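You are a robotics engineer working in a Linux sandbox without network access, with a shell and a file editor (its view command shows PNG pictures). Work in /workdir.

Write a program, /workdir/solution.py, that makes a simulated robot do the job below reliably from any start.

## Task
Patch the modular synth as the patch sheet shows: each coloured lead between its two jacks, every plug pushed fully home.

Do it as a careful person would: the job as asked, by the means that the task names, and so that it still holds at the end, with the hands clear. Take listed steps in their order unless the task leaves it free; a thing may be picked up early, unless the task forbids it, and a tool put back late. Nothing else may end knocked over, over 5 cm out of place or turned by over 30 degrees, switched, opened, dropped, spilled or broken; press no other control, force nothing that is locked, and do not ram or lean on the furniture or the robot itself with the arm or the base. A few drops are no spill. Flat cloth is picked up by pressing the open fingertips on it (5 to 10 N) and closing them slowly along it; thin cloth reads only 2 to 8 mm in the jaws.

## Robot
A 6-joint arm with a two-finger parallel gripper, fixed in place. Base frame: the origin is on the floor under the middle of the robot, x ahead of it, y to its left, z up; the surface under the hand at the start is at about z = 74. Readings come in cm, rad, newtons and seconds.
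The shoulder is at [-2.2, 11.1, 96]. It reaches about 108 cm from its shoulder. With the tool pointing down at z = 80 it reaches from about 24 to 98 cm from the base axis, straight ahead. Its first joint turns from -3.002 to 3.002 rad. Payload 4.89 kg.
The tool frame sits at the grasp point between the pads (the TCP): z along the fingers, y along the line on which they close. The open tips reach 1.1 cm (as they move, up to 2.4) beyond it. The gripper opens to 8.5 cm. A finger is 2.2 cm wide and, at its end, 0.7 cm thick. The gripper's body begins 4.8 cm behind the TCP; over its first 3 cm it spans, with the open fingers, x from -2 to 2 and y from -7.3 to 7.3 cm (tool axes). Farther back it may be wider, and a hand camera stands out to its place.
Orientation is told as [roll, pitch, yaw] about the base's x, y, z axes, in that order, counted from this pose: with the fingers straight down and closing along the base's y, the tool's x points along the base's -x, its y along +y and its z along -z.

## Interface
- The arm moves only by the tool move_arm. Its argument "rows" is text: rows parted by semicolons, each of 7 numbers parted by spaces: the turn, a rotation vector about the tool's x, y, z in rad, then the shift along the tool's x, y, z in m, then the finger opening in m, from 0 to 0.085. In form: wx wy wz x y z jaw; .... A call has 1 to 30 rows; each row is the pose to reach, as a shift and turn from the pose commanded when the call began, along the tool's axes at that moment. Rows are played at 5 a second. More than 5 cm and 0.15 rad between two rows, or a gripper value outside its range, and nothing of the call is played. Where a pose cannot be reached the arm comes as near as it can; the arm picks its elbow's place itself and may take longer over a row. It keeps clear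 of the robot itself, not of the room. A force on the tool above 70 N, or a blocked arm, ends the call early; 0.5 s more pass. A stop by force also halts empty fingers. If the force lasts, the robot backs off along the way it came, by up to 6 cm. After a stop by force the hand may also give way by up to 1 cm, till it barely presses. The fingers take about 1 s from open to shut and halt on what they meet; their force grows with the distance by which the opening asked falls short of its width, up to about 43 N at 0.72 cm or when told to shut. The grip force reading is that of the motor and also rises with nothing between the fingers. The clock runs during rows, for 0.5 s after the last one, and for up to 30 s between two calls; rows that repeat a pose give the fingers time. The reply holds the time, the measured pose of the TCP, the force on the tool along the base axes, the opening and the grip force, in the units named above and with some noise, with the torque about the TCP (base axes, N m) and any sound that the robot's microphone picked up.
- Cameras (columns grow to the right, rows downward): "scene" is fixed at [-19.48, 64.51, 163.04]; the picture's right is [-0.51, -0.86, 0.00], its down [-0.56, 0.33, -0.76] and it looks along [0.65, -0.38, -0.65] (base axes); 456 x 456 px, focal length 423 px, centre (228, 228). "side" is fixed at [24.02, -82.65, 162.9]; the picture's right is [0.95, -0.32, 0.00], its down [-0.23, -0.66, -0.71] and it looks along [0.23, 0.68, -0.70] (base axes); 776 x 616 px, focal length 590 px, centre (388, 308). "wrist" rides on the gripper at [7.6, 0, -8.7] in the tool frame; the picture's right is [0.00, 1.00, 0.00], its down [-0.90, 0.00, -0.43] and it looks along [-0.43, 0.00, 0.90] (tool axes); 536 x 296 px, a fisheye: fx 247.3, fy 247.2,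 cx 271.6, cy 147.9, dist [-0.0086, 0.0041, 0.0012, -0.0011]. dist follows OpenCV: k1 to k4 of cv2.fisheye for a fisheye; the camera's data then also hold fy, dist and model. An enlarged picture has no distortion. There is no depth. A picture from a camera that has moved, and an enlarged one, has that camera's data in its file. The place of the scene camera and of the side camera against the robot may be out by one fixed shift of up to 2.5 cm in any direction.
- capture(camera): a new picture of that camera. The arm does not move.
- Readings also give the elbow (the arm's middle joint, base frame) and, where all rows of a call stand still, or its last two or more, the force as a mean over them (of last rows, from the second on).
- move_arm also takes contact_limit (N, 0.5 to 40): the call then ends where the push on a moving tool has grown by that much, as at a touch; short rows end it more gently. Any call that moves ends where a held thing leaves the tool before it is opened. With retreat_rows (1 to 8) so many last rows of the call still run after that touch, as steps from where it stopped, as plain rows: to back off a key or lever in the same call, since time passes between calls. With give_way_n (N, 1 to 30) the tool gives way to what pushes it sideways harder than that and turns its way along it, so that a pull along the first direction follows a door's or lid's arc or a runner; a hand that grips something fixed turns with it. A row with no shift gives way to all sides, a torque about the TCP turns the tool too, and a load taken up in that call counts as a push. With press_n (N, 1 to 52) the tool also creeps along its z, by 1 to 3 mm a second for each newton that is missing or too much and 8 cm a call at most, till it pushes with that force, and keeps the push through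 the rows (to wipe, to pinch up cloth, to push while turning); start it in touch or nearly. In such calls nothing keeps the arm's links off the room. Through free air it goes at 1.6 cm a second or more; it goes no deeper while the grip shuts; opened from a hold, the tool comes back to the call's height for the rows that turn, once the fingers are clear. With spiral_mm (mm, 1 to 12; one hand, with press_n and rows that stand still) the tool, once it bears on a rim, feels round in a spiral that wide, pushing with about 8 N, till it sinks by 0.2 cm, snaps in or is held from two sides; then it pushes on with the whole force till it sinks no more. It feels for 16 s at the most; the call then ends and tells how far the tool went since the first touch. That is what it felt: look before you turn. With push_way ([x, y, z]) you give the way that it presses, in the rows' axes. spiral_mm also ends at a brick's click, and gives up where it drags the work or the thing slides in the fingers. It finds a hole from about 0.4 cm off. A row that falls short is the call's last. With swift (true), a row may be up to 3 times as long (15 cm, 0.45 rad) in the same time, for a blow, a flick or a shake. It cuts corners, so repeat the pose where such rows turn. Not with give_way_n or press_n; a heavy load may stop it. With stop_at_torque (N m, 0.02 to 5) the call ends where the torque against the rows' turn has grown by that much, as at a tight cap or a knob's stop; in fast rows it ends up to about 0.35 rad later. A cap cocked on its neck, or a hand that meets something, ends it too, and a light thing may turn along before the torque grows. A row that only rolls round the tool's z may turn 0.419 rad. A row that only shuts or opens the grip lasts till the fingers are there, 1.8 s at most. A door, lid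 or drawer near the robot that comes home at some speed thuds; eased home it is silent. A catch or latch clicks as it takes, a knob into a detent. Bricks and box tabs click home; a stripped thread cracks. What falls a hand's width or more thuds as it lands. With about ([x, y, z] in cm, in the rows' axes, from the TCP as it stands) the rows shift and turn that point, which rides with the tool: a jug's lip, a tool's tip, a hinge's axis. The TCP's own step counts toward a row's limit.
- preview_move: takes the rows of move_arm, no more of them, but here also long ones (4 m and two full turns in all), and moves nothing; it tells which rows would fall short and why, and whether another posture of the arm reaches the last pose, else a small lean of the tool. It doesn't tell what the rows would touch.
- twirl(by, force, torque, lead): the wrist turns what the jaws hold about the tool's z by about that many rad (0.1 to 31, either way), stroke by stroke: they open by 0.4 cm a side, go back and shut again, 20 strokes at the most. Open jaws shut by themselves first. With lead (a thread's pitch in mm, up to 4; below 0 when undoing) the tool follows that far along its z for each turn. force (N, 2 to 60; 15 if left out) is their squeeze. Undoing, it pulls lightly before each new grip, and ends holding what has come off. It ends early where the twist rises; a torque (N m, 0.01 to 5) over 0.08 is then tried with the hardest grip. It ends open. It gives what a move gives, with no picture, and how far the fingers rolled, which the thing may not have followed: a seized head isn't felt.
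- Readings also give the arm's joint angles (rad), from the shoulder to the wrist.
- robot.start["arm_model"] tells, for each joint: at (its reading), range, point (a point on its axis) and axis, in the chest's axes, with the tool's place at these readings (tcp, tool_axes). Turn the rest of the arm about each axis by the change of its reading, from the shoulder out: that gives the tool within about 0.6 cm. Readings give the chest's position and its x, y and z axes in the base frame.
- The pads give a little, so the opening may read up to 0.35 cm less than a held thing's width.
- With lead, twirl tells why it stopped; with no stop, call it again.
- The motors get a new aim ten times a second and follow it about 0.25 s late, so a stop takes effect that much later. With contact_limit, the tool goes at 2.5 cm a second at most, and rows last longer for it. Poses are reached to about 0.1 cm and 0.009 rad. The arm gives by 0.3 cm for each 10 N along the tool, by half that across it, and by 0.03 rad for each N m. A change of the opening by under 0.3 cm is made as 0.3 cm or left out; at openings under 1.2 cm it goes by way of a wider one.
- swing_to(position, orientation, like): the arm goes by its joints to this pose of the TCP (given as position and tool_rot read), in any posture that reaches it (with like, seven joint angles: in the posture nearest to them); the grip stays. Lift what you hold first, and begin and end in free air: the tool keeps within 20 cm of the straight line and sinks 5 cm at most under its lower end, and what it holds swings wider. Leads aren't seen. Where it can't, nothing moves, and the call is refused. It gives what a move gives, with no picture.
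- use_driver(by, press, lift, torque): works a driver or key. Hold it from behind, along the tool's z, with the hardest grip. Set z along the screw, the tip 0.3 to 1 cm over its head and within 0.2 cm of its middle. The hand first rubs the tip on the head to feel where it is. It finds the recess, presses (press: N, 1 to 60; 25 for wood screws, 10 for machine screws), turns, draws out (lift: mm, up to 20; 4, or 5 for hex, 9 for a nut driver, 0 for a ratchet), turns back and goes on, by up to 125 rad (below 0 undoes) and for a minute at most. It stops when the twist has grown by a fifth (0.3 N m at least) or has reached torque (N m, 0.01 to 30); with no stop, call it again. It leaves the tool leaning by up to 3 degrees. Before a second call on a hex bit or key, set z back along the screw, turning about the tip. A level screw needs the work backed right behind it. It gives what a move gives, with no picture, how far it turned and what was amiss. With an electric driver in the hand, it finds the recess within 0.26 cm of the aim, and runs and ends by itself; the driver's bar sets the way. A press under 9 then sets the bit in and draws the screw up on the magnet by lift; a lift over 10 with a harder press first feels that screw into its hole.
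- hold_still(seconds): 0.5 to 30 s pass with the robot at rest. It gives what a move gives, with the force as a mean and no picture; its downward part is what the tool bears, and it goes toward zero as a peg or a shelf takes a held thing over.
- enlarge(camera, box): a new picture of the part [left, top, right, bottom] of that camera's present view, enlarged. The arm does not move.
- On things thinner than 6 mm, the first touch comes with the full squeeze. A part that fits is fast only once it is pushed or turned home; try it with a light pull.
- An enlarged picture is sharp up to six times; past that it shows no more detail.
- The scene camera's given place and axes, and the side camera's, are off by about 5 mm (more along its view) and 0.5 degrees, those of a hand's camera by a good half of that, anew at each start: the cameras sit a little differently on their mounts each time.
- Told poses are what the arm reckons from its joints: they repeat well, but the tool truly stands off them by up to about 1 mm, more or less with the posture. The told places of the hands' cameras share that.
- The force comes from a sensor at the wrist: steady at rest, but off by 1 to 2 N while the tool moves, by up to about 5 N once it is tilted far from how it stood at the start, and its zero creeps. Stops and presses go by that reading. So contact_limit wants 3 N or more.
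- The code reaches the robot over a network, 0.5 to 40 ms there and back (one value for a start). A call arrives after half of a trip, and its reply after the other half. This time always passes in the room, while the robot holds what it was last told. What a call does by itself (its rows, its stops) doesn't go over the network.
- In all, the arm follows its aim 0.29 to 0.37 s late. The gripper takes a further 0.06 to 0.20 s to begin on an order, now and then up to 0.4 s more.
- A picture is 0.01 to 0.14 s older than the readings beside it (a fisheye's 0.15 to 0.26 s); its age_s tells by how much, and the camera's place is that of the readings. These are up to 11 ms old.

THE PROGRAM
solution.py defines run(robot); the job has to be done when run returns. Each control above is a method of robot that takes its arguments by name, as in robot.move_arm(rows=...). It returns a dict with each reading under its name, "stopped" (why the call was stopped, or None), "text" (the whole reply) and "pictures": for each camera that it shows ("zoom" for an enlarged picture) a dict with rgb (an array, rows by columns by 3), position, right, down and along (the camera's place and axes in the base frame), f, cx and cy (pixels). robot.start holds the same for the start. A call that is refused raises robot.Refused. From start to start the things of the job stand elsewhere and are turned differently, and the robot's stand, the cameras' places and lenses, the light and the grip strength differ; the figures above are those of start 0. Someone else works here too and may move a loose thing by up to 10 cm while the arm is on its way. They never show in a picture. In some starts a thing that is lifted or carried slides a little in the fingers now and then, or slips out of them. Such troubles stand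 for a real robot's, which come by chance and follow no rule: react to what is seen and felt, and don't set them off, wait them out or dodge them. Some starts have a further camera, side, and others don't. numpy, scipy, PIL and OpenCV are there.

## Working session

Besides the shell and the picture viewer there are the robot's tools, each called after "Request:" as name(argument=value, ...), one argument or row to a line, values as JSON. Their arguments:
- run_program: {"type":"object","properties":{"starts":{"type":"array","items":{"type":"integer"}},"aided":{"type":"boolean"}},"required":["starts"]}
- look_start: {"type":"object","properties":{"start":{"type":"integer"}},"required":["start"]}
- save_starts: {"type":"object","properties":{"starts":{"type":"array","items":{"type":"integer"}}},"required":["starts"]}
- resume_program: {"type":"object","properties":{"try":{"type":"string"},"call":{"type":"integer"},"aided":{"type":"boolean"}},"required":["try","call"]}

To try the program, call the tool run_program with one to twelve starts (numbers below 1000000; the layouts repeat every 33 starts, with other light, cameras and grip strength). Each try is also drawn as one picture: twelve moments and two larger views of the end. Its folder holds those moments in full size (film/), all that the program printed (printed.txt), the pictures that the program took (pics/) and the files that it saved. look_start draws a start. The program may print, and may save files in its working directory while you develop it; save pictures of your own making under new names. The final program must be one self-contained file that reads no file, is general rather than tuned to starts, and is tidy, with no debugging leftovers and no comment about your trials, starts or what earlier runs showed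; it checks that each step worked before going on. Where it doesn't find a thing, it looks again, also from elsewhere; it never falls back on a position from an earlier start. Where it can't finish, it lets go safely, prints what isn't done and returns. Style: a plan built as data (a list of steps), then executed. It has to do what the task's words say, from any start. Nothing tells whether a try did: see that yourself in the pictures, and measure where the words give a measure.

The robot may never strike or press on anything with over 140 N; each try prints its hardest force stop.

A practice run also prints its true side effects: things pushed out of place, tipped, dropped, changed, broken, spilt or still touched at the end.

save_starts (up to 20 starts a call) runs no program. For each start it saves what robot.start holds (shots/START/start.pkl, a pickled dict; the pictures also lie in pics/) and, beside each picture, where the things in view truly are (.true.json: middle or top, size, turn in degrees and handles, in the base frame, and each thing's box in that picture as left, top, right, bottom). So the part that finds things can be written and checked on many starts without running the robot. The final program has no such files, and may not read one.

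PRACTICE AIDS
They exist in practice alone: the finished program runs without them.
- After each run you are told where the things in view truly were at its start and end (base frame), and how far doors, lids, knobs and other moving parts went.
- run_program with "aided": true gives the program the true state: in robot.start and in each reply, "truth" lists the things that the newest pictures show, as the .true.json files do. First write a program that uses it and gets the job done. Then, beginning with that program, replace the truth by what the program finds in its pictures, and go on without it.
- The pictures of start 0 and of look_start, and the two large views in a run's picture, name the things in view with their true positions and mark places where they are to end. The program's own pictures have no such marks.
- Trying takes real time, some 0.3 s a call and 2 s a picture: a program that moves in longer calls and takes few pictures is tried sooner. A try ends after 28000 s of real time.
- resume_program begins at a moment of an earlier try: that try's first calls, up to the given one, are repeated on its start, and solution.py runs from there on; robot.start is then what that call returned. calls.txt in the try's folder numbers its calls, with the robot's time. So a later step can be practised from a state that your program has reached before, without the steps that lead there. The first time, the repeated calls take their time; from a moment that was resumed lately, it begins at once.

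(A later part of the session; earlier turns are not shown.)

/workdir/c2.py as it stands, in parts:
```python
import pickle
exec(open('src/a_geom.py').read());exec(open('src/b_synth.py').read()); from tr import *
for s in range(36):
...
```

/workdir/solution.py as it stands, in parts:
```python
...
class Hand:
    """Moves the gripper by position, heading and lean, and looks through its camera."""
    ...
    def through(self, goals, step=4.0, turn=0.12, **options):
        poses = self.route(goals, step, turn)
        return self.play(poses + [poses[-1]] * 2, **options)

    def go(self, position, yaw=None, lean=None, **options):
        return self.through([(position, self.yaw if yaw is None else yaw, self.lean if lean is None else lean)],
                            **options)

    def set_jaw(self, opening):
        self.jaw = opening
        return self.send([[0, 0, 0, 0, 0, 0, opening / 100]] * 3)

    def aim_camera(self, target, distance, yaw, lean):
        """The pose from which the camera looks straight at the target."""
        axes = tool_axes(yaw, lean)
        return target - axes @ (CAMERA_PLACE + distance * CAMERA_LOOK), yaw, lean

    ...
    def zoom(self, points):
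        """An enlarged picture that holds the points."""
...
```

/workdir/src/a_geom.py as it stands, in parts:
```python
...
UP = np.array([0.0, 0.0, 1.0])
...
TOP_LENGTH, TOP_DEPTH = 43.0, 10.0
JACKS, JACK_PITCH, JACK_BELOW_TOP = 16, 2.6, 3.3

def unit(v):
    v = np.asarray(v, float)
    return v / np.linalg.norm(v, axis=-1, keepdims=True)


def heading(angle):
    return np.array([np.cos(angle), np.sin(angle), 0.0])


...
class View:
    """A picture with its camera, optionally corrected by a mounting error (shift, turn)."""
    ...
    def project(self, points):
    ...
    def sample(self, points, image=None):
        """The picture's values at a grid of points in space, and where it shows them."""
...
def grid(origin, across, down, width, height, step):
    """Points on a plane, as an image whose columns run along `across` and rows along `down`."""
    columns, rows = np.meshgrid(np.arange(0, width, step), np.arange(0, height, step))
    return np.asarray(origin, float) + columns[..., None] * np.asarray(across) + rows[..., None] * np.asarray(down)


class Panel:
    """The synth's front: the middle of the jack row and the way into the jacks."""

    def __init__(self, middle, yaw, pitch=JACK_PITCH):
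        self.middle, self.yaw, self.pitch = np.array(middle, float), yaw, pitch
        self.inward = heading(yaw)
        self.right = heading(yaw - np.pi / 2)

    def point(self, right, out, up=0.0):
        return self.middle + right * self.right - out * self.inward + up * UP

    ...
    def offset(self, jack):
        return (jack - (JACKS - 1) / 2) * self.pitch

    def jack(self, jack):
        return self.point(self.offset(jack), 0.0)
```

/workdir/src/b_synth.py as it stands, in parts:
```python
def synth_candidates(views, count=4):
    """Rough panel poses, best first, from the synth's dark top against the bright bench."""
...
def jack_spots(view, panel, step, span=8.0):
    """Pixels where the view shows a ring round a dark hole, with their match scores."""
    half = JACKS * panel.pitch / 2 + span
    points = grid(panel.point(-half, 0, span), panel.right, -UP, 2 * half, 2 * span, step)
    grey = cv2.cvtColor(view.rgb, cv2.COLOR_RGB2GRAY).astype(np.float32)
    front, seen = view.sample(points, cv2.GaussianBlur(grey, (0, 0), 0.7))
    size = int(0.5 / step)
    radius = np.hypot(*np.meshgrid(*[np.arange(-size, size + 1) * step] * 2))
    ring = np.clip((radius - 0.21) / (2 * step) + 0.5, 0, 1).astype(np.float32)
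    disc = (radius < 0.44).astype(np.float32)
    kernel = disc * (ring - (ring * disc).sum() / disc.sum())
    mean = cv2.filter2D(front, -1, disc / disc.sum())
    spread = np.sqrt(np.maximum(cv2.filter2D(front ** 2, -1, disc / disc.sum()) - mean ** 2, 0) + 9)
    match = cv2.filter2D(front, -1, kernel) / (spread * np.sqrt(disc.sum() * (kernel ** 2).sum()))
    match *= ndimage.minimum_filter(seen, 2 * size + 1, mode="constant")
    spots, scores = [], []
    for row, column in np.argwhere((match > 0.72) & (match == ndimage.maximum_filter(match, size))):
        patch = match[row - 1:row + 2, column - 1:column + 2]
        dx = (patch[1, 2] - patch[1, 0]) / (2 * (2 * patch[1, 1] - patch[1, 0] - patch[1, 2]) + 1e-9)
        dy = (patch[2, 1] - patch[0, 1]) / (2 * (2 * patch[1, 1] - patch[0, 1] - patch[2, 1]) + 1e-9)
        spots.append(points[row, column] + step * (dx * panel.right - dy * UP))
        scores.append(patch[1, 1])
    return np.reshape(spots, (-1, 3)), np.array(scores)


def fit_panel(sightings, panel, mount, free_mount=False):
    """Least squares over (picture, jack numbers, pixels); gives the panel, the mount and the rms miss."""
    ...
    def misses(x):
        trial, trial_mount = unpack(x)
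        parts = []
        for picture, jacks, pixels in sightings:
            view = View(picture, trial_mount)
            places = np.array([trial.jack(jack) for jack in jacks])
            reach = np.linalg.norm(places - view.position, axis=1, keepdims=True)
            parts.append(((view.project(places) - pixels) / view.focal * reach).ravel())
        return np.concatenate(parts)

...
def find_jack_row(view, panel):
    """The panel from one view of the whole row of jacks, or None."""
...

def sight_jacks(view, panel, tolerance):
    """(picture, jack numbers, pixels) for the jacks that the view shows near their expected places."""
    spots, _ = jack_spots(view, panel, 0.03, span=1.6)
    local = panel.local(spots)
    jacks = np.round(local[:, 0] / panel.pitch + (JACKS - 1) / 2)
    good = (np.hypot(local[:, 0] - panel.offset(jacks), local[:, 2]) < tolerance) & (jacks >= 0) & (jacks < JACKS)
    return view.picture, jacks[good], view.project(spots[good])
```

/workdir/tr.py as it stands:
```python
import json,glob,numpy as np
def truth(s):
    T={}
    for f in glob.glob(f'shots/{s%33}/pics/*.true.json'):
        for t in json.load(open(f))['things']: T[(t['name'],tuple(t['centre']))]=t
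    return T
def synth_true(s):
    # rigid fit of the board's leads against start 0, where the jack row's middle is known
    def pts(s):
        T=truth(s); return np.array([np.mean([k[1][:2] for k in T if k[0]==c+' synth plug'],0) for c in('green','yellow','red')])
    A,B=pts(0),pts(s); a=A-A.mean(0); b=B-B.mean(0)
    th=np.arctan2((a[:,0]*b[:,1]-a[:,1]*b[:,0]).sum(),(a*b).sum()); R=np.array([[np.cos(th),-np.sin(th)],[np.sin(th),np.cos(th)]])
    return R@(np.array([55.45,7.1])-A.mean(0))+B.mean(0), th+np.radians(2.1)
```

View /workdir/mine/a.jpg

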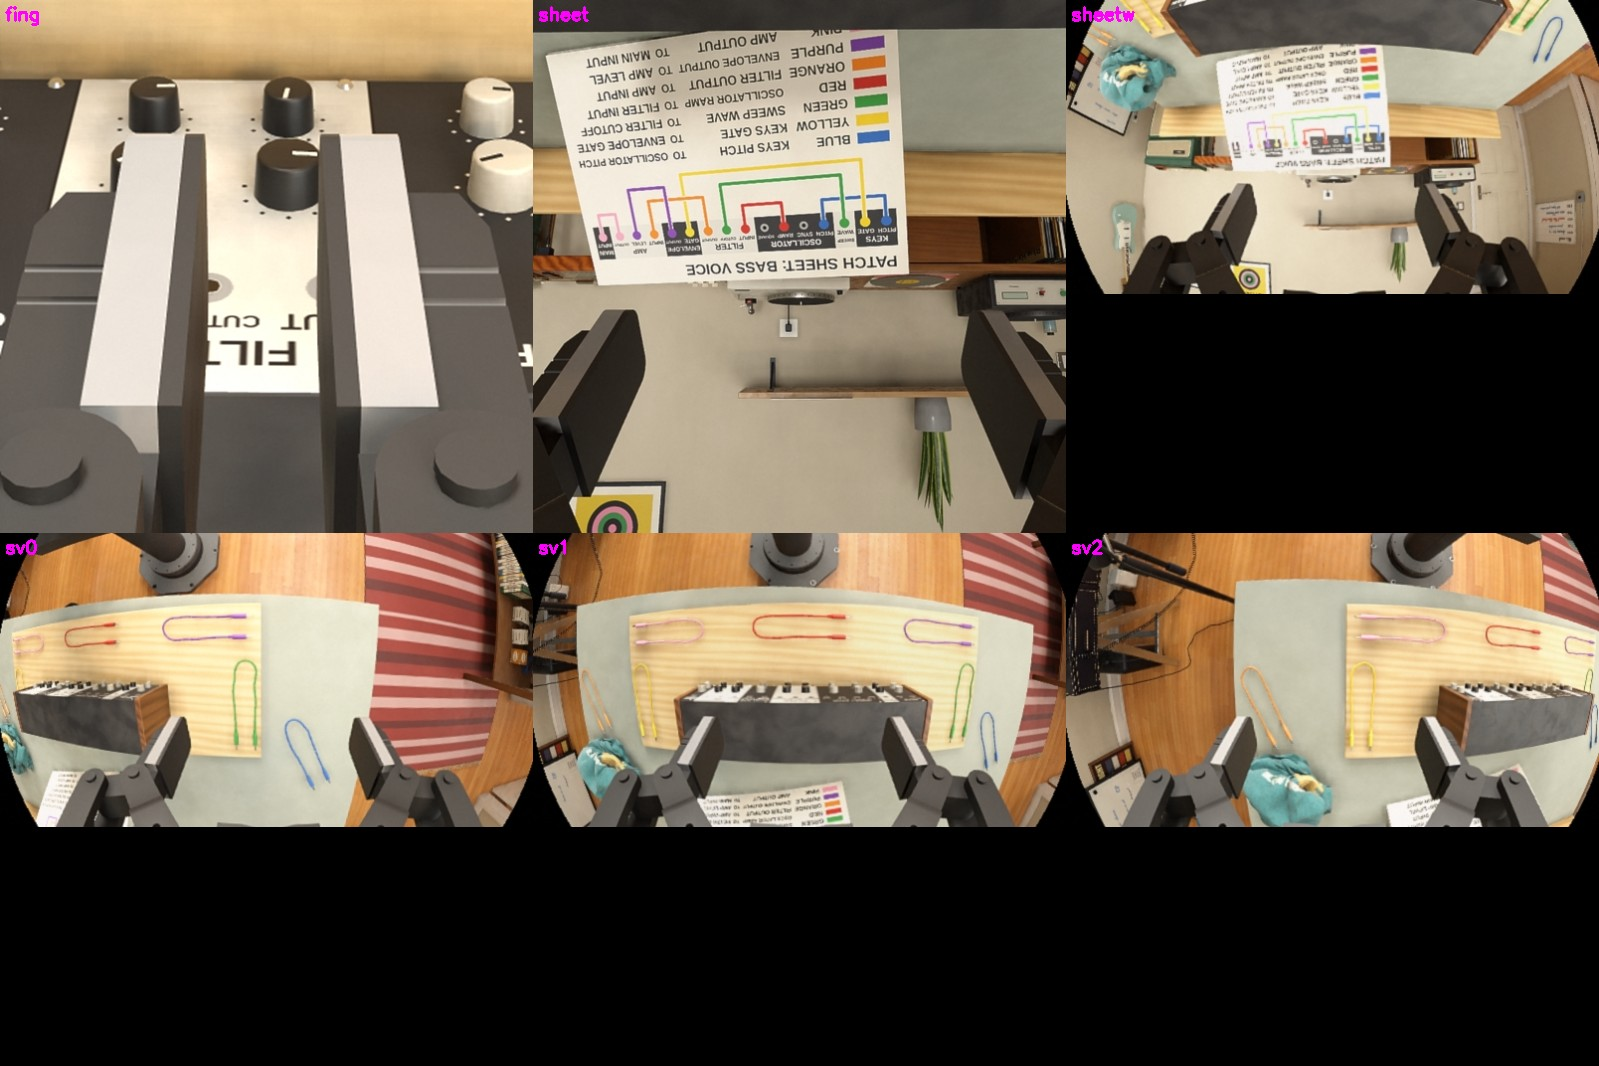

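```bash
cd /workdir; sed -i 's/JACK_BELOW_TOP = 16, 2.6, 3.3/JACK_BELOW_TOP = 16, 2.65, 3.3/' src/a_geom.py; python3 - <<'E'
s=open('src/b_synth.py').read()
old=s[s.index('def sight_jacks'):]
new='''def sight_jacks(view, panel, tolerance):
    """(picture, jack numbers, pixels) for the jacks that the view shows near their expected places."""
    spots, scores = jack_spots(view, panel, 0.03, span=tolerance + 0.6)
    local = panel.local(spots)
    jacks = np.round(local[:, 0] / JACK_PITCH + (JACKS - 1) / 2)
    miss = np.column_stack([local[:, 0] - panel.offset(jacks), local[:, 2]])
    good = (np.linalg.norm(miss, axis=1) < tolerance) & (jacks >= 0) & (jacks < JACKS) & (scores > 0.8)
    if good.any():
        good &= np.linalg.norm(miss - np.median(miss[good], axis=0), axis=1) < 0.35
    return view.picture, jacks[good], view.project(spots[good])
'''
s=s.replace(old,new).replace('panel.pitch','JACK_PITCH').replace("Panel(x[:3], x[3], JACK_PITCH)","Panel(x[:3], x[3])")
s=s.replace("np.array([trial.jack(jack) for jack in jacks])","trial.middle + np.outer(trial.offset(jacks), trial.right)")
open('src/b_synth.py','w').write(s)
s=open('src/a_geom.py').read()
s=s.replace("middle, yaw, pitch=JACK_PITCH","middle, yaw").replace("self.middle, self.yaw, self.pitch = np.array(middle, float), yaw, pitch","self.middle, self.yaw = np.array(middle, float), yaw").replace("self.pitch","JACK_PITCH")
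open('src/a_geom.py','w').write(s)
E
cat > t2.py <<'E'
import pickle
def run(robot):
    hand=Hand(robot); pics={}
    views=[View(p) for k,p in robot.start['pictures'].items() if k!='wrist']
    hand.go(hand.position*[1,1,0]+[0,0,112])
    for panel in synth_candidates(views):
        hand.through([hand.aim_camera(panel.middle,36,panel.yaw,np.radians(30))])
        v=hand.zoom([panel.point(r,0,u) for r in(-27,0,27) for u in (-6,6)]); pics['row']=v.picture
        panel=find_jack_row(v,panel)
        if panel: break
        print('no row')
    S=[sight_jacks(v,panel,0.5)]
    for i,(r,dist,dy,lean) in enumerate([(0,22,0,35),(-12,20,45,15),(12,20,-45,15),(14,17,0,0),(0,17,0,0),(-14,17,0,0)]):
        hand.through([hand.aim_camera(panel.point(r,0),dist,panel.yaw+np.radians(dy),np.radians(lean))])
        v=hand.zoom([panel.point(r+a,0,u) for a in(-7.5,7.5) for u in (-1,1)]); pics['j%d'%i]=v.picture
        S.append(sight_jacks(v,panel,1.0))
        panel,hand.mount,miss=fit_panel(S,panel,hand.mount,True)
    print([len(s[1]) for s in S],np.round(panel.middle,2),np.round(hand.mount,3),round(miss,3))
    hand.through([(panel.point(0,12,18),panel.yaw,0)]); hand.set_jaw(1.0)
    pics['fing']=robot.enlarge(camera='wrist',box=[230,150,314,234])['pictures']['zoom']; pics['fing']['tcp']=(hand.position,hand.axes)
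    hand.jaw=8.5
    hand.through([(panel.point(0,0,28),panel.yaw,np.radians(40))])
    pics['sheet']=hand.zoom([panel.point(r,-35,u) for r in (-25,25) for u in (-5,20)]).picture
    for i,r in enumerate((-48,0,48)):
        hand.through([(panel.point(r,-2,32),panel.yaw,np.radians(-5))])
        pics['sv%d'%i]=hand.zoom([panel.point(r+a,o,-10) for a in (-28,0,28) for o in (-24,24)]).picture
    pics['row']['state']=(panel.middle,panel.yaw,hand.mount)
    pickle.dump(pics,open('pics.pkl','wb'))
E
cat src/*.py t2.py > solution.py
```

```text
(no output)
```

Request:
run_program(
  starts=[1,6,10,13,18,21,25,28,32,34],
)

```text
start 1: the program ran to its end; ended at 36 s after 26 calls; force stops 0; side effects: none; picture: runs/009_start1/film.png
truly, at the start (base frame, cm): blue synth lead middle [18.2, 83.2, 74.2]; blue synth plug middle [18.5, 93.7, 74.5], turned 12.0 degrees; blue synth plug middle [22.6, 92.8, 74.5], turned 60.0 degrees; yellow synth lead middle [80.8, 20.1, 75.1]; yellow synth plug middle [86.8, 28.7, 75.4], turned 7.0 degrees; yellow synth plug middle [89.7, 25.7, 75.4], turned -32.0 degrees; green synth lead middle [26.4, 77.4, 75.1]; green synth plug middle [32.4, 86.0, 75.4], turned 125.0 degrees; green synth plug middle [35.3, 82.9, 75.4], turned -17.0 degrees; red synth lead middle [45.3, 36.8, 75.1]; red synth plug middle [36.7, 42.8, 75.4], turned -155.0 degrees; red synth plug middle [39.7, 45.7, 75.4], turned -149.0 degrees; orange synth lead middle [88.2, -7.0, 74.2]; orange synth plug middle [88.4, 3.5, 74.5], turned 53.0 degrees; orange synth plug middle [92.5, 2.6, 74.5], turned 19.0 degrees; purple synth lead middle [23.6, 59.6, 75.1]
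truly, at the end (base frame, cm): blue synth lead middle [18.2, 83.2, 74.2]; blue synth plug middle [18.5, 93.7, 74.5], turned 12.0 degrees; blue synth plug middle [22.6, 92.8, 74.5], turned 60.0 degrees; yellow synth lead middle [80.8, 20.1, 75.1]; yellow synth plug middle [86.8, 28.7, 75.4], turned 7.0 degrees; yellow synth plug middle [89.7, 25.7, 75.4], turned -32.0 degrees; green synth lead middle [26.4, 77.4, 75.1]; green synth plug middle [32.4, 86.0, 75.4], turned 125.0 degrees; green synth plug middle [35.3, 82.9, 75.4], turned -17.0 degrees; red synth lead middle [45.3, 36.8, 75.1]; red synth plug middle [36.7, 42.8, 75.4], turned -155.0 degrees; red synth plug middle [39.7, 45.7, 75.4], turned -149.0 degrees; orange synth lead middle [88.2, -7.0, 74.2]; orange synth plug middle [88.4, 3.5, 74.5], turned 53.0 degrees; orange synth plug middle [92.5, 2.6, 74.5], turned 19.0 degrees; purple synth lead middle [23.6, 59.6, 75.1]
[16, 6, 5, 5, 5, 6, 5] [52.17 47.27 84.75] [ 0.105 -0.111 -0.216 -0.    -0.003 -0.005] 0.009

start 6: the program ran to its end; ended at 37 s after 26 calls; force stops 0; side effects: none; picture: runs/009_start6/film.png
truly, at the start (base frame, cm): blue synth lead middle [15.5, 70.3, 74.2]; blue synth plug middle [20.2, 79.6, 74.5], turned 95.0 degrees; blue synth plug middle [23.5, 77.0, 74.5], turned 52.0 degrees; yellow synth lead middle [81.7, 7.5, 75.1]; yellow synth plug middle [87.5, 16.2, 75.4], turned 1.0 degrees; yellow synth plug middle [90.5, 13.3, 75.4], turned -32.0 degrees; green synth lead middle [25.8, 63.3, 75.1]; green synth plug middle [31.6, 72.1, 75.4], turned 126.0 degrees; green synth plug middle [34.6, 69.1, 75.4], turned -13.0 degrees; red synth lead middle [45.8, 23.2, 75.1]; red synth plug middle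 [37.0, 29.0, 75.4], turned -153.0 degrees; red synth plug middle [40.0, 32.0, 75.4], turned -148.0 degrees; orange synth lead middle [82.6, -13.8, 74.2]; orange synth plug middle [91.2, -7.8, 74.5], turned -25.0 degrees; orange synth plug middle [92.9, -11.6, 74.5], turned -54.0 degrees; purple synth lead middle [23.5, 45.5, 75.1]
truly, at the end (base frame, cm): blue synth lead middle [15.5, 70.3, 74.2]; blue synth plug middle [20.2, 79.6, 74.5], turned 95.0 degrees; blue synth plug middle [23.5, 77.0, 74.5], turned 52.0 degrees; yellow synth lead middle [81.7, 7.5, 75.1]; yellow synth plug middle [87.5, 16.2, 75.4], turned 1.0 degrees; yellow synth plug middle [90.5, 13.3, 75.4], turned -32.0 degrees; green synth lead middle [25.8, 63.3, 75.1]; green synth plug middle [31.6, 72.1, 75.4], turned 126.0 degrees; green synth plug middle [34.6, 69.1, 75.4], turned -13.0 degrees; red synth lead middle [45.8, 23.2, 75.1]; red synth plug middle [37.0, 29.0, 75.4], turned -153.0 degrees; red synth plug middle [40.0, 32.0, 75.4], turned -148.0 degrees; orange synth lead middle [82.6, -13.8, 74.2]; orange synth plug middle [91.2, -7.8, 74.5], turned -25.0 degrees; orange synth plug middle [92.9, -11.6, 74.5], turned -54.0 degrees; purple synth lead middle [23.5, 45.5, 75.1]
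[16, 6, 5, 5, 5, 6, 5] [52.23 33.98 84.61] [-0.289 -0.218  0.234  0.001 -0.001  0.002] 0.012

start 10: the program ran to its end; ended at 36 s after 26 calls; force stops 0; side effects: none; picture: runs/009_start10/film.png
truly, at the start (base frame, cm): blue synth lead middle [20.7, 81.2, 74.2]; blue synth plug middle [21.7, 91.7, 74.5], turned 117.0 degrees; blue synth plug middle [25.7, 90.5, 74.5], turned 73.0 degrees; yellow synth lead middle [82.2, 7.3, 75.1]; yellow synth plug middle [88.2, 15.9, 75.4], turned -1.0 degrees; yellow synth plug middle [91.1, 12.9, 75.4], turned -34.0 degrees; green synth lead middle [27.7, 64.5, 75.1]; green synth plug middle [33.8, 73.1, 75.4], turned 125.0 degrees; red synth lead middle [46.7, 23.9, 75.1]; red synth plug middle [38.1, 30.0, 75.4], turned -155.0 degrees; red synth plug middle [41.1, 32.9, 75.4], turned -149.0 degrees; orange synth lead middle [82.7, -7.2, 74.2]; orange synth plug middle [89.3, 1.0, 74.5], turned -9.0 degrees; orange synth plug middle [91.9, -2.2, 74.5], turned -38.0 degrees; purple synth lead middle [25.0, 46.8, 75.1]; purple synth plug middle [16.4, 52.8, 75.4], turned 100.0 degrees
truly, at the end (base frame, cm): blue synth lead middle [20.7, 81.2, 74.2]; blue synth plug middle [21.7, 91.7, 74.5], turned 117.0 degrees; blue synth plug middle [25.7, 90.5, 74.5], turned 73.0 degrees; yellow synth lead middle [82.2, 7.3, 75.1]; yellow synth plug middle [88.2, 15.9, 75.4], turned -1.0 degrees; yellow synth plug middle [91.1, 12.9, 75.4], turned -34.0 degrees; green synth lead middle [27.7, 64.5, 75.1]; red synth lead middle [46.7, 23.9, 75.1]; red synth plug middle [38.1, 30.0, 75.4], turned -155.0 degrees; red synth plug middle [41.1, 32.9, 75.4], turned -149.0 degrees; orange synth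 lead middle [82.7, -7.2, 74.2]; orange synth plug middle [89.3, 1.0, 74.5], turned -9.0 degrees; orange synth plug middle [91.9, -2.2, 74.5], turned -38.0 degrees; purple synth lead middle [25.0, 46.8, 75.1]; purple synth plug middle [16.4, 52.8, 75.4], turned 100.0 degrees; purple synth plug middle [19.4, 55.7, 75.4], turned 57.0 degrees
[16, 6, 5, 5, 5, 6, 5] [53.53 34.44 84.68] [ 0.227 -0.111  0.177  0.004 -0.003  0.001] 0.012

start 13: the program ran to its end; ended at 37 s after 26 calls; force stops 0; side effects: none; picture: runs/009_start13/film.png
truly, at the start (base frame, cm): blue synth lead middle [6.3, 91.2, 74.2]; blue synth plug middle [12.9, 99.3, 74.5], turned 83.0 degrees; blue synth plug middle [15.6, 96.1, 74.5], turned 39.0 degrees; yellow synth lead middle [71.1, 17.3, 75.1]; yellow synth plug middle [76.8, 26.1, 75.4], turned 1.0 degrees; yellow synth plug middle [79.8, 23.1, 75.4], turned -32.0 degrees; green synth lead middle [14.9, 72.9, 75.1]; green synth plug middle [20.7, 81.7, 75.4], turned 127.0 degrees; green synth plug middle [23.7, 78.7, 75.4], turned -13.0 degrees; red synth lead middle [35.1, 32.9, 75.1]; red synth plug middle [26.3, 38.7, 75.4], turned -153.0 degrees; red synth plug middle [29.2, 41.7, 75.4], turned -147.0 degrees; orange synth lead middle [87.8, 1.6, 74.2]; orange synth plug middle [91.4, 11.4, 74.5], turned 10.0 degrees; orange synth plug middle [95.0, 9.2, 74.5], turned -20.0 degrees; purple synth lead middle [12.7, 55.1, 75.1]
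truly, at the end (base frame, cm): blue synth lead middle [6.3, 91.2, 74.2]; blue synth plug middle [12.9, 99.3, 74.5], turned 83.0 degrees; blue synth plug middle [15.6, 96.1, 74.5], turned 39.0 degrees; yellow synth lead middle [71.1, 17.3, 75.1]; yellow synth plug middle [76.8, 26.1, 75.4], turned 1.0 degrees; yellow synth plug middle [79.8, 23.1, 75.4], turned -32.0 degrees; green synth lead middle [14.9, 72.9, 75.1]; green synth plug middle [20.7, 81.7, 75.4], turned 127.0 degrees; green synth plug middle [23.7, 78.7, 75.4], turned -13.0 degrees; red synth lead middle [35.1, 32.9, 75.1]; red synth plug middle [26.3, 38.7, 75.4], turned -153.0 degrees; red synth plug middle [29.2, 41.7, 75.4], turned -147.0 degrees; orange synth lead middle [87.8, 1.6, 74.2]; orange synth plug middle [91.4, 11.4, 74.5], turned 10.0 degrees; orange synth plug middle [95.0, 9.2, 74.5], turned -20.0 degrees; purple synth lead middle [12.7, 55.1, 75.1]
[16, 6, 5, 5, 5, 6, 5] [41.58 43.49 84.71] [ 0.025  0.28  -0.119  0.002  0.     0.004] 0.008

start 18: the program ran to its end; ended at 37 s after 26 calls; force stops 0; side effects: none; picture: runs/009_start18/film.png
truly, at the start (base frame, cm): blue synth lead middle [18.7, 83.7, 74.2]; blue synth plug middle [19.5, 94.1, 74.5], turned 118.0 degrees; blue synth plug middle [23.6, 93.0, 74.5], turned 74.0 degrees; yellow synth lead middle [78.2, 11.0, 75.1]; yellow synth plug middle [84.0, 19.8, 75.4], turned 1.0 degrees; yellow synth plug middle [86.9, 16.8, 75.4], turned -32.0 degrees; green synth lead middle [22.2, 66.9, 75.1]; green synth plug middle [28.1, 75.6, 75.4], turned 126.0 degrees; green synth plug middle [31.1, 72.7, 75.4], turned -13.0 degrees; red synth lead middle [42.3, 26.7, 75.1]; red synth plug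 middle [33.5, 32.6, 75.4], turned -153.0 degrees; red synth plug middle [36.5, 35.5, 75.4], turned -148.0 degrees; orange synth lead middle [81.4, -8.4, 74.2]; orange synth plug middle [90.3, -2.9, 74.5], turned -28.0 degrees; orange synth plug middle [91.7, -6.8, 74.5], turned -58.0 degrees; purple synth lead middle [20.0, 49.1, 75.1]
truly, at the end (base frame, cm): blue synth lead middle [18.7, 83.7, 74.2]; blue synth plug middle [19.5, 94.1, 74.5], turned 118.0 degrees; blue synth plug middle [23.6, 93.0, 74.5], turned 74.0 degrees; yellow synth lead middle [78.2, 11.0, 75.1]; yellow synth plug middle [84.0, 19.8, 75.4], turned 1.0 degrees; yellow synth plug middle [86.9, 16.8, 75.4], turned -32.0 degrees; green synth lead middle [22.2, 66.9, 75.1]; green synth plug middle [28.1, 75.6, 75.4], turned 126.0 degrees; green synth plug middle [31.1, 72.7, 75.4], turned -13.0 degrees; red synth lead middle [42.3, 26.7, 75.1]; red synth plug middle [33.5, 32.6, 75.4], turned -153.0 degrees; red synth plug middle [36.5, 35.5, 75.4], turned -148.0 degrees; orange synth lead middle [81.4, -8.4, 74.2]; orange synth plug middle [90.3, -2.9, 74.5], turned -28.0 degrees; orange synth plug middle [91.7, -6.8, 74.5], turned -58.0 degrees; purple synth lead middle [20.0, 49.1, 75.1]
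[16, 6, 5, 5, 5, 6, 5] [48.72 37.58 84.63] [-0.335  0.05   0.177 -0.001 -0.002 -0.008] 0.007

start 21: the program ran to its end; ended at 36 s after 26 calls; force stops 0; side effects: none; picture: runs/009_start21/film.png
truly, at the start (base frame, cm): blue synth lead middle [22.4, 80.7, 74.2]; blue synth plug middle [22.5, 91.2, 74.5], turned 122.0 degrees; blue synth plug middle [26.6, 90.3, 74.5], turned 78.0 degrees; yellow synth lead middle [85.3, 11.0, 75.1]; yellow synth plug middle [91.0, 19.8, 75.4], turned 1.0 degrees; yellow synth plug middle [94.0, 16.8, 75.4], turned -32.0 degrees; green synth lead middle [29.3, 66.9, 75.1]; green synth plug middle [35.2, 75.6, 75.4], turned 126.0 degrees; green synth plug middle [38.1, 72.7, 75.4], turned -13.0 degrees; red synth lead middle [49.3, 26.7, 75.1]; red synth plug middle [40.6, 32.6, 75.4], turned -153.0 degrees; red synth plug middle [43.5, 35.5, 75.4], turned -148.0 degrees; orange synth lead middle [83.5, -10.2, 74.2]; orange synth plug middle [88.3, -0.8, 74.5], turned 3.0 degrees; orange synth plug middle [91.5, -3.5, 74.5], turned -27.0 degrees; purple synth lead middle [27.0, 49.1, 75.1]
truly, at the end (base frame, cm): blue synth lead middle [22.4, 80.7, 74.2]; blue synth plug middle [22.5, 91.2, 74.5], turned 122.0 degrees; blue synth plug middle [26.6, 90.3, 74.5], turned 78.0 degrees; yellow synth lead middle [85.3, 11.0, 75.1]; yellow synth plug middle [91.0, 19.8, 75.4], turned 1.0 degrees; yellow synth plug middle [94.0, 16.8, 75.4], turned -32.0 degrees; green synth lead middle [29.3, 66.9, 75.1]; green synth plug middle [35.2, 75.6, 75.4], turned 126.0 degrees; green synth plug middle [38.1, 72.7, 75.4], turned -13.0 degrees; red synth lead middle [49.3, 26.7, 75.1]; red synth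 plug middle [40.6, 32.6, 75.4], turned -153.0 degrees; red synth plug middle [43.5, 35.5, 75.4], turned -148.0 degrees; orange synth lead middle [83.5, -10.2, 74.2]; orange synth plug middle [88.3, -0.8, 74.5], turned 3.0 degrees; orange synth plug middle [91.5, -3.5, 74.5], turned -27.0 degrees; purple synth lead middle [27.0, 49.1, 75.1]
[16, 6, 5, 5, 5, 6, 6] [55.88 37.43 84.58] [-0.035 -0.266  0.13  -0.006 -0.002  0.001] 0.015

start 25: the program ran to its end; ended at 37 s after 26 calls; force stops 0; side effects: none; picture: runs/009_start25/film.png
truly, at the start (base frame, cm): blue synth lead middle [7.6, 64.4, 74.2]; blue synth plug middle [12.1, 73.9, 74.5], turned 100.0 degrees; blue synth plug middle [15.4, 71.4, 74.5], turned 11.0 degrees; yellow synth lead middle [85.8, 10.7, 75.1]; yellow synth plug middle [91.6, 19.4, 75.4], turned 1.0 degrees; yellow synth plug middle [94.6, 16.5, 75.4], turned -32.0 degrees; green synth lead middle [29.7, 66.4, 75.1]; green synth plug middle [35.6, 75.1, 75.4], turned 127.0 degrees; green synth plug middle [38.5, 72.2, 75.4], turned -13.0 degrees; red synth lead middle [49.9, 26.3, 75.1]; red synth plug middle [41.1, 32.1, 75.4], turned -153.0 degrees; red synth plug middle [44.0, 35.1, 75.4], turned -148.0 degrees; orange synth lead middle [102.7, -4.4, 74.2]; orange synth plug middle [107.2, 5.1, 74.5], turned 5.0 degrees; orange synth plug middle [110.6, 2.6, 74.5], turned -25.0 degrees; purple synth lead middle [27.5, 48.5, 75.1]
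truly, at the end (base frame, cm): blue synth lead middle [7.6, 64.4, 74.2]; blue synth plug middle [12.1, 73.9, 74.5], turned 100.0 degrees; blue synth plug middle [15.4, 71.4, 74.5], turned 11.0 degrees; yellow synth lead middle [85.8, 10.7, 75.1]; yellow synth plug middle [91.6, 19.4, 75.4], turned 1.0 degrees; yellow synth plug middle [94.6, 16.5, 75.4], turned -32.0 degrees; green synth lead middle [29.7, 66.4, 75.1]; green synth plug middle [35.6, 75.1, 75.4], turned 127.0 degrees; green synth plug middle [38.5, 72.2, 75.4], turned -13.0 degrees; red synth lead middle [49.9, 26.3, 75.1]; red synth plug middle [41.1, 32.1, 75.4], turned -153.0 degrees; red synth plug middle [44.0, 35.1, 75.4], turned -148.0 degrees; orange synth lead middle [102.7, -4.4, 74.2]; orange synth plug middle [107.2, 5.1, 74.5], turned 5.0 degrees; orange synth plug middle [110.6, 2.6, 74.5], turned -25.0 degrees; purple synth lead middle [27.5, 48.5, 75.1]
[16, 6, 5, 5, 5, 6, 5] [56.32 37.07 84.68] [-0.119  0.063 -0.347  0.003  0.001 -0.   ] 0.006

start 28: the program ran to its end; ended at 36 s after 26 calls; force stops 0; side effects: none; picture: runs/009_start28/film.png
truly, at the start (base frame, cm): blue synth lead middle [1.5, 88.0, 74.2]; blue synth plug middle [1.3, 98.5, 74.5], turned 123.0 degrees; blue synth plug middle [5.4, 97.7, 74.5], turned 80.0 degrees; yellow synth lead middle [71.1, 25.2, 75.1]; yellow synth plug middle [76.9, 33.9, 75.4], turned 1.0 degrees; yellow synth plug middle [79.9, 31.0, 75.4], turned -32.0 degrees; green synth lead middle [15.2, 81.0, 75.1]; green synth plug middle [21.0, 89.8, 75.4], turned 126.0 degrees; green synth plug middle [24.0, 86.8, 75.4], turned -13.0 degrees; red synth lead middle [35.2, 40.9, 75.1]; red synth plug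 middle [26.4, 46.7, 75.4], turned -153.0 degrees; red synth plug middle [29.4, 49.7, 75.4], turned -148.0 degrees; orange synth lead middle [88.2, 6.5, 74.2]; orange synth plug middle [90.8, 16.6, 74.5], turned 14.0 degrees; orange synth plug middle [94.5, 14.8, 74.5], turned -8.0 degrees; purple synth lead middle [12.9, 63.2, 75.1]
truly, at the end (base frame, cm): blue synth lead middle [1.5, 88.0, 74.2]; blue synth plug middle [1.3, 98.5, 74.5], turned 123.0 degrees; blue synth plug middle [5.4, 97.7, 74.5], turned 80.0 degrees; yellow synth lead middle [71.1, 25.2, 75.1]; yellow synth plug middle [76.9, 33.9, 75.4], turned 1.0 degrees; yellow synth plug middle [79.9, 31.0, 75.4], turned -32.0 degrees; green synth lead middle [15.2, 81.0, 75.1]; green synth plug middle [21.0, 89.8, 75.4], turned 126.0 degrees; green synth plug middle [24.0, 86.8, 75.4], turned -13.0 degrees; red synth lead middle [35.2, 40.9, 75.1]; red synth plug middle [26.4, 46.7, 75.4], turned -153.0 degrees; red synth plug middle [29.4, 49.7, 75.4], turned -148.0 degrees; orange synth lead middle [88.2, 6.5, 74.2]; orange synth plug middle [90.8, 16.6, 74.5], turned 14.0 degrees; orange synth plug middle [94.5, 14.8, 74.5], turned -8.0 degrees; purple synth lead middle [12.9, 63.2, 75.1]
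[16, 6, 5, 5, 5, 6, 5] [41.66 51.6  84.7 ] [ 0.037  0.154  0.29  -0.002  0.    -0.004] 0.015

start 32: the program ran to its end; ended at 36 s after 26 calls; force stops 0; side effects: none; picture: runs/009_start32/film.png
truly, at the start (base frame, cm): blue synth lead middle [10.6, 87.4, 74.2]; blue synth plug middle [16.8, 95.8, 74.5], turned 86.0 degrees; blue synth plug middle [19.6, 92.7, 74.5], turned 43.0 degrees; yellow synth lead middle [85.3, 18.1, 75.1]; yellow synth plug middle [91.0, 26.8, 75.4], turned 1.0 degrees; yellow synth plug middle [94.0, 23.9, 75.4], turned -32.0 degrees; green synth lead middle [29.3, 73.9, 75.1]; green synth plug middle [35.2, 82.7, 75.4], turned 126.0 degrees; green synth plug middle [38.1, 79.7, 75.4], turned -13.0 degrees; red synth lead middle [49.3, 33.8, 75.1]; red synth plug middle [40.6, 39.6, 75.4], turned -153.0 degrees; red synth plug middle [43.5, 42.6, 75.4], turned -148.0 degrees; orange synth lead middle [85.5, -0.4, 74.2]; orange synth plug middle [90.9, 8.6, 74.5], turned -1.0 degrees; orange synth plug middle [94.0, 5.8, 74.5], turned -30.0 degrees; purple synth lead middle [27.0, 56.1, 75.1]
truly, at the end (base frame, cm): blue synth lead middle [10.6, 87.4, 74.2]; blue synth plug middle [16.8, 95.8, 74.5], turned 86.0 degrees; blue synth plug middle [19.6, 92.7, 74.5], turned 43.0 degrees; yellow synth lead middle [85.3, 18.1, 75.1]; yellow synth plug middle [91.0, 26.8, 75.4], turned 1.0 degrees; yellow synth plug middle [94.0, 23.9, 75.4], turned -32.0 degrees; green synth lead middle [29.3, 73.9, 75.1]; green synth plug middle [35.2, 82.7, 75.4], turned 126.0 degrees; green synth plug middle [38.1, 79.7, 75.4], turned -13.0 degrees; red synth lead middle [49.3, 33.8, 75.1]; red synth plug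 middle [40.6, 39.6, 75.4], turned -153.0 degrees; red synth plug middle [43.5, 42.6, 75.4], turned -148.0 degrees; orange synth lead middle [85.5, -0.4, 74.2]; orange synth plug middle [90.9, 8.6, 74.5], turned -1.0 degrees; orange synth plug middle [94.0, 5.8, 74.5], turned -30.0 degrees; purple synth lead middle [27.0, 56.1, 75.1]
[16, 6, 5, 5, 5, 6, 6] [55.91 44.57 84.73] [ 0.054  0.046  0.429  0.001 -0.002  0.001] 0.012

start 34: the program ran to its end; ended at 36 s after 26 calls; force stops 0; side effects: none; picture: runs/009_start34/film.png
truly, at the start (base frame, cm): blue synth lead middle [18.2, 83.2, 74.2]; blue synth plug middle [18.4, 93.7, 74.5], turned 12.0 degrees; blue synth plug middle [22.5, 92.8, 74.5], turned 60.0 degrees; yellow synth lead middle [80.8, 20.1, 75.1]; yellow synth plug middle [86.8, 28.7, 75.4], turned 7.0 degrees; yellow synth plug middle [89.7, 25.7, 75.4], turned -32.0 degrees; green synth lead middle [26.3, 77.4, 75.1]; green synth plug middle [32.4, 86.0, 75.4], turned 125.0 degrees; green synth plug middle [35.3, 83.0, 75.4], turned -17.0 degrees; red synth lead middle [45.3, 36.8, 75.1]; red synth plug middle [36.7, 42.8, 75.4], turned -155.0 degrees; red synth plug middle [39.7, 45.7, 75.4], turned -149.0 degrees; orange synth lead middle [88.2, -7.0, 74.2]; orange synth plug middle [88.4, 3.5, 74.5], turned 53.0 degrees; orange synth plug middle [92.5, 2.6, 74.5], turned 19.0 degrees; purple synth lead middle [23.6, 59.6, 75.1]
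truly, at the end (base frame, cm): blue synth lead middle [18.2, 83.2, 74.2]; blue synth plug middle [18.4, 93.7, 74.5], turned 12.0 degrees; blue synth plug middle [22.5, 92.8, 74.5], turned 60.0 degrees; yellow synth lead middle [80.8, 20.1, 75.1]; yellow synth plug middle [86.8, 28.7, 75.4], turned 7.0 degrees; yellow synth plug middle [89.7, 25.7, 75.4], turned -32.0 degrees; green synth lead middle [26.3, 77.4, 75.1]; green synth plug middle [32.4, 86.0, 75.4], turned 125.0 degrees; green synth plug middle [35.3, 83.0, 75.4], turned -17.0 degrees; red synth lead middle [45.3, 36.8, 75.1]; red synth plug middle [36.7, 42.8, 75.4], turned -155.0 degrees; red synth plug middle [39.7, 45.7, 75.4], turned -149.0 degrees; orange synth lead middle [88.2, -7.0, 74.2]; orange synth plug middle [88.4, 3.5, 74.5], turned 53.0 degrees; orange synth plug middle [92.5, 2.6, 74.5], turned 19.0 degrees; purple synth lead middle [23.6, 59.6, 75.1]
[16, 6, 5, 5, 5, 6, 6] [52.1  47.42 84.71] [-0.114 -0.17   0.433  0.001 -0.005 -0.002] 0.014
```

```bash
cd /workdir; cat > dev.py <<'E'
import pickle,glob,json,sys
for _f in sorted(glob.glob('src/*.py')): exec(compile(open(_f).read(),_f,'exec'))
from tr import *
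def load(f):
    d=json.load(open(f.replace('.png','.json'))); d['rgb']=cv2.imread(f)[:,:,::-1].copy()
    for k in ('position','right','down','along'): d[k]=np.array(d[k])
    return d
def mont(ims,n,S=None,name='mine/a.jpg',labels=None):
    S=S or min(536,1600//n); out=[]
    for i,im in enumerate(ims):
        if im.ndim==2: im=cv2.cvtColor((np.clip(im,0,1)*255).astype(np.uint8) if im.dtype!=np.uint8 else im,cv2.COLOR_GRAY2RGB)
        s=S/max(im.shape[:2]); im=cv2.resize(im[:,:,::-1],None,fx=s,fy=s,interpolation=cv2.INTER_AREA)
        o=np.zeros((S,S,3),np.uint8); o[:im.shape[0],:im.shape[1]]=im[:S,:S]
        if labels: cv2.putText(o,str(labels[i]),(3,14),0,0.5,(255,0,255),2)
        out.append(o)
    while len(out)%n: out.append(out[0]*0)
    cv2.imwrite(name,np.vstack([np.hstack(out[i:i+n]) for i in range(0,len(out),n)]),[1,90])
E
cat > c4.py <<'E'
exec(open('dev.py').read())
ims=[]
for s in [6,10,18,21,25,34]:
    p=pickle.load(open(f'runs/009_start{s}/pics.pkl','rb')); ims+=[p[k]['rgb'] for k in ('sheet','sv0','sv1','sv2')]
mont(ims,8,230)
E
python3 c4.py
```

```text
(no output)
```

View /workdir/mine/a.jpg

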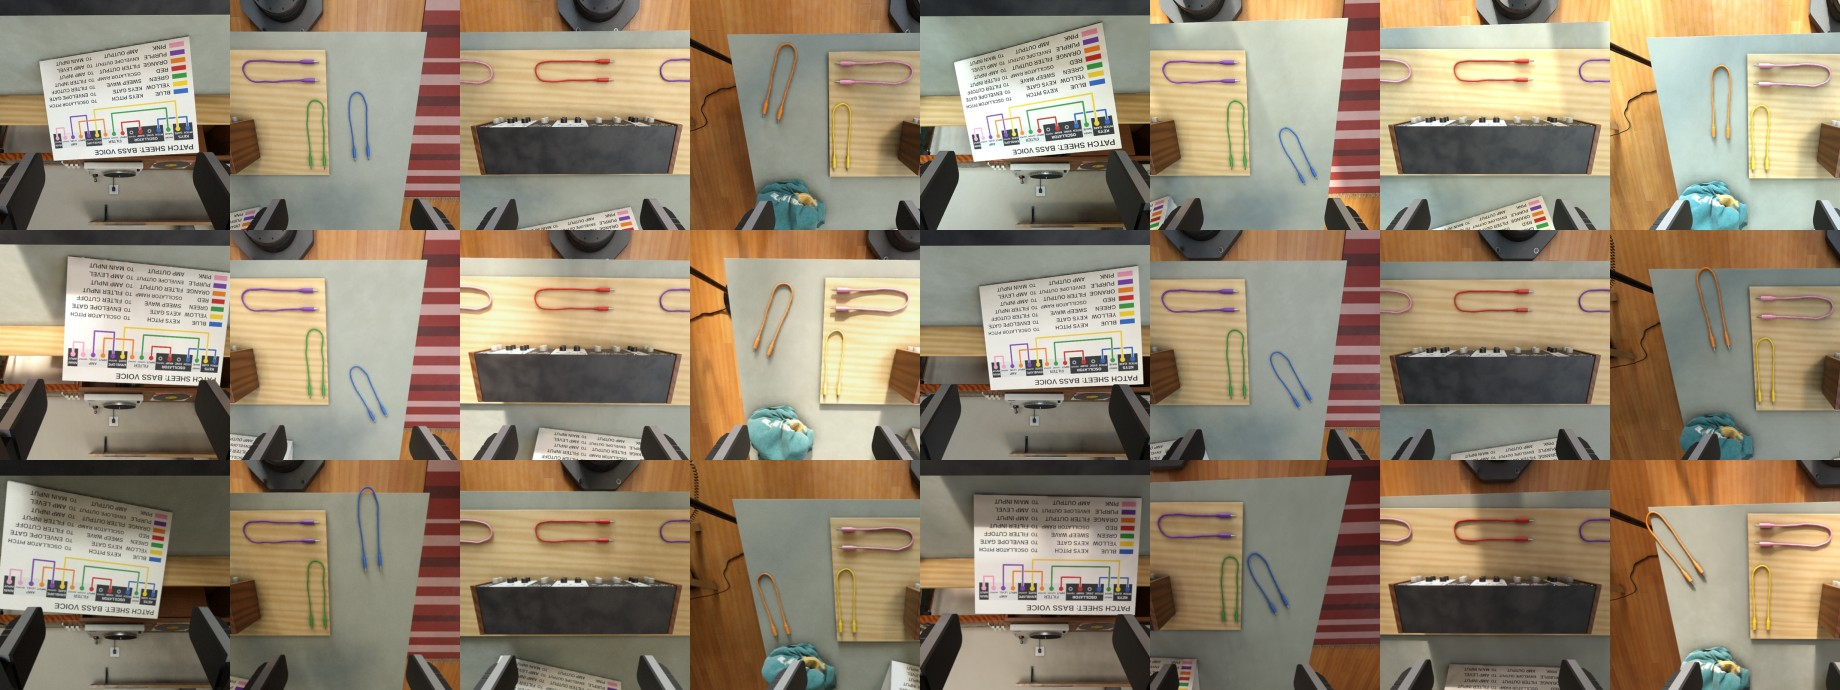

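```bash
cd /workdir; cat > c4.py <<'E'
exec(open('dev.py').read())
# plug ground truth in panel frame
BOARD={'pink':[(37.6,10.1,-90),(37.6,14.3,-90)],'purple':[(-37.6,10.1,90),(-37.6,14.3,90)]}
def true_plugs(s,panel):
    T=truth(s); out=[]
    for c in ('blue','orange','yellow','green','red'):
        L=[np.array(k[1]) for k in T if k[0]==c+' synth lead'][0]; P=np.array([k[1] for k in T if k[0]==c+' synth plug'])
        b=unit(P[1]-P[0]); d=np.array([-b[1],b[0],0]); d*=np.sign(d@(P.mean(0)-L))
        out+=[(c,p,d) for p in P]
    for c in BOARD:
        for r,o,a in BOARD[c]: out.append((c,panel.point(r,o)*[1,1,0]+[0,0,75.4],heading(panel.yaw+np.radians(a))))
    return out
if __name__=='__main__':
  ims=[];tab={}
  for s in [1,6,10,13,18,21,25,28,32,34]:
    p=pickle.load(open(f'runs/009_start{s}/pics.pkl','rb')); m,y,mount=p['row']['state']; panel=Panel(m,y); row=[]
    for c,P,d in true_plugs(s,panel)[::2]:
        r=panel.local(P)[0]; v=View(p['sv%d'%(0 if r<-24 else 2 if r>24 else 1)],mount); n=np.cross(UP,d)
        row.append(v.sample(grid(P-d*5-n*2.5,d,n,9,5,0.04))[0])
        tab.setdefault(c,[]).append(np.median(v.sample(grid(P-d*1-n*.3,d,n,2,.6,0.1))[0].reshape(-1,3),0).astype(int).tolist())
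        if c in('yellow','blue'): tab.setdefault('bg'+c,[]).append(np.median(v.sample(grid(P-d*1-n*2.2,d,n,2,.6,0.1))[0].reshape(-1,3),0).astype(int).tolist())
    if s in (1,10,18,25,32,34): ims.append(np.hstack(row))
  cv2.imwrite('mine/a.jpg',np.vstack(ims)[:,:,::-1])
  for c in tab: print(c,str(tab[c]).replace(', ',',')) 
E
python3 c4.py
```

```text
Traceback (most recent call last):
  File "/workdir/c4.py", line 17, in <module>
    for c,P,d in true_plugs(s,panel)[::2]:
                 ~~~~~~~~~~^^^^^^^^^
  File "/workdir/c4.py", line 8, in true_plugs
    b=unit(P[1]-P[0]); d=np.array([-b[1],b[0],0]); d*=np.sign(d@(P.mean(0)-L))
           ~^^^
IndexError: index 1 is out of bounds for axis 0 with size 1
```

View /workdir/mine/a.jpg

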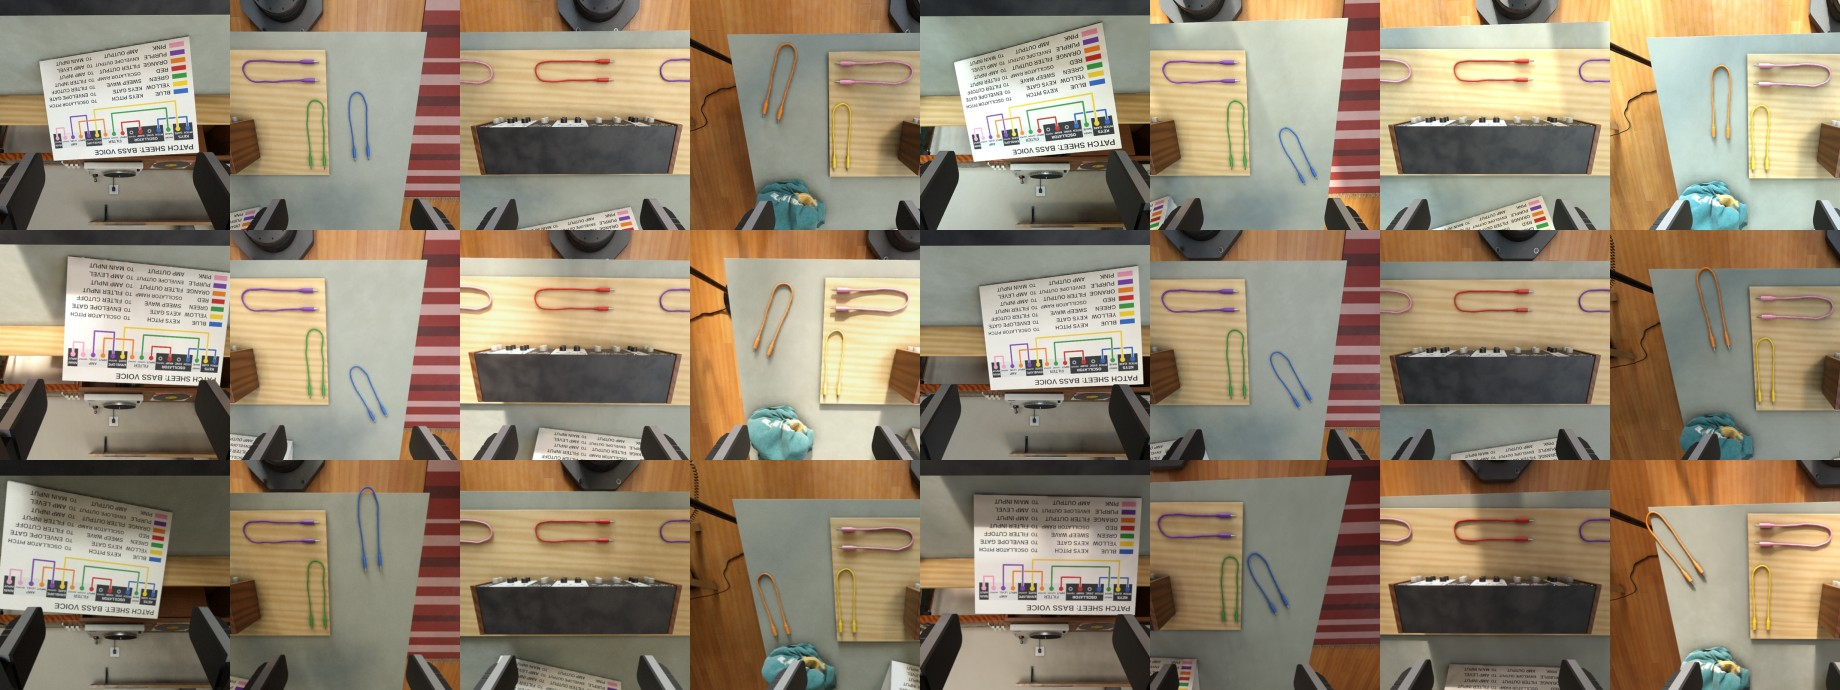

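```bash
cd /workdir; python3 - <<'E'
s=open('c4.py').read()
s=s.replace("for c in ('blue','orange','yellow','green','red'):","for c in ('blue','orange'):")
s=s.replace("BOARD={","BOARD={'yellow':[(37.5,-12.5,0),(41.7,-12.5,0)],'green':[(-37.5,-12.5,0),(-41.7,-12.5,0)],'red':[(-6.5,10.0,90),(-6.5,14.2,90)],")
open('c4.py','w').write(s)
E
python3 c4.py
```

```text
blue [[67,106,176],[58,102,175],[74,125,207],[46,85,148],[75,117,195],[62,106,178],[57,86,146],[82,126,200],[39,73,132],[41,63,108]]
bgblue [[157,155,146],[165,170,158],[168,177,165],[118,132,125],[179,184,172],[145,152,145],[142,142,125],[185,181,169],[110,114,105],[117,121,110]]
orange [[252,164,77],[207,116,46],[254,191,85],[190,116,44],[242,169,84],[197,114,47],[195,114,38],[253,179,92],[207,122,39],[253,170,72]]
yellow [[223,188,53],[182,153,41],[255,251,73],[173,156,38],[247,247,151],[180,155,42],[186,161,40],[254,223,66],[201,179,40],[243,198,47]]
bgyellow [[216,185,140],[205,178,129],[255,242,184],[165,151,110],[245,238,187],[183,158,117],[173,149,104],[241,203,151],[179,160,120],[217,177,122]]
green [[76,138,72],[76,150,78],[83,165,85],[51,119,58],[93,173,94],[67,137,75],[57,109,48],[93,164,93],[40,90,40],[48,99,46]]
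red [[174,45,39],[171,57,48],[205,75,55],[119,32,25],[180,58,46],[160,49,40],[140,41,30],[197,57,48],[127,34,26],[113,30,23]]
pink [[236,163,194],[202,133,159],[251,201,231],[178,122,150],[213,159,169],[213,144,168],[191,133,148],[254,202,222],[206,161,177],[236,160,182]]
purple [[113,66,138],[125,73,162],[134,82,171],[84,49,115],[149,89,187],[116,68,152],[98,56,113],[145,82,174],[80,47,102],[82,48,106]]
```

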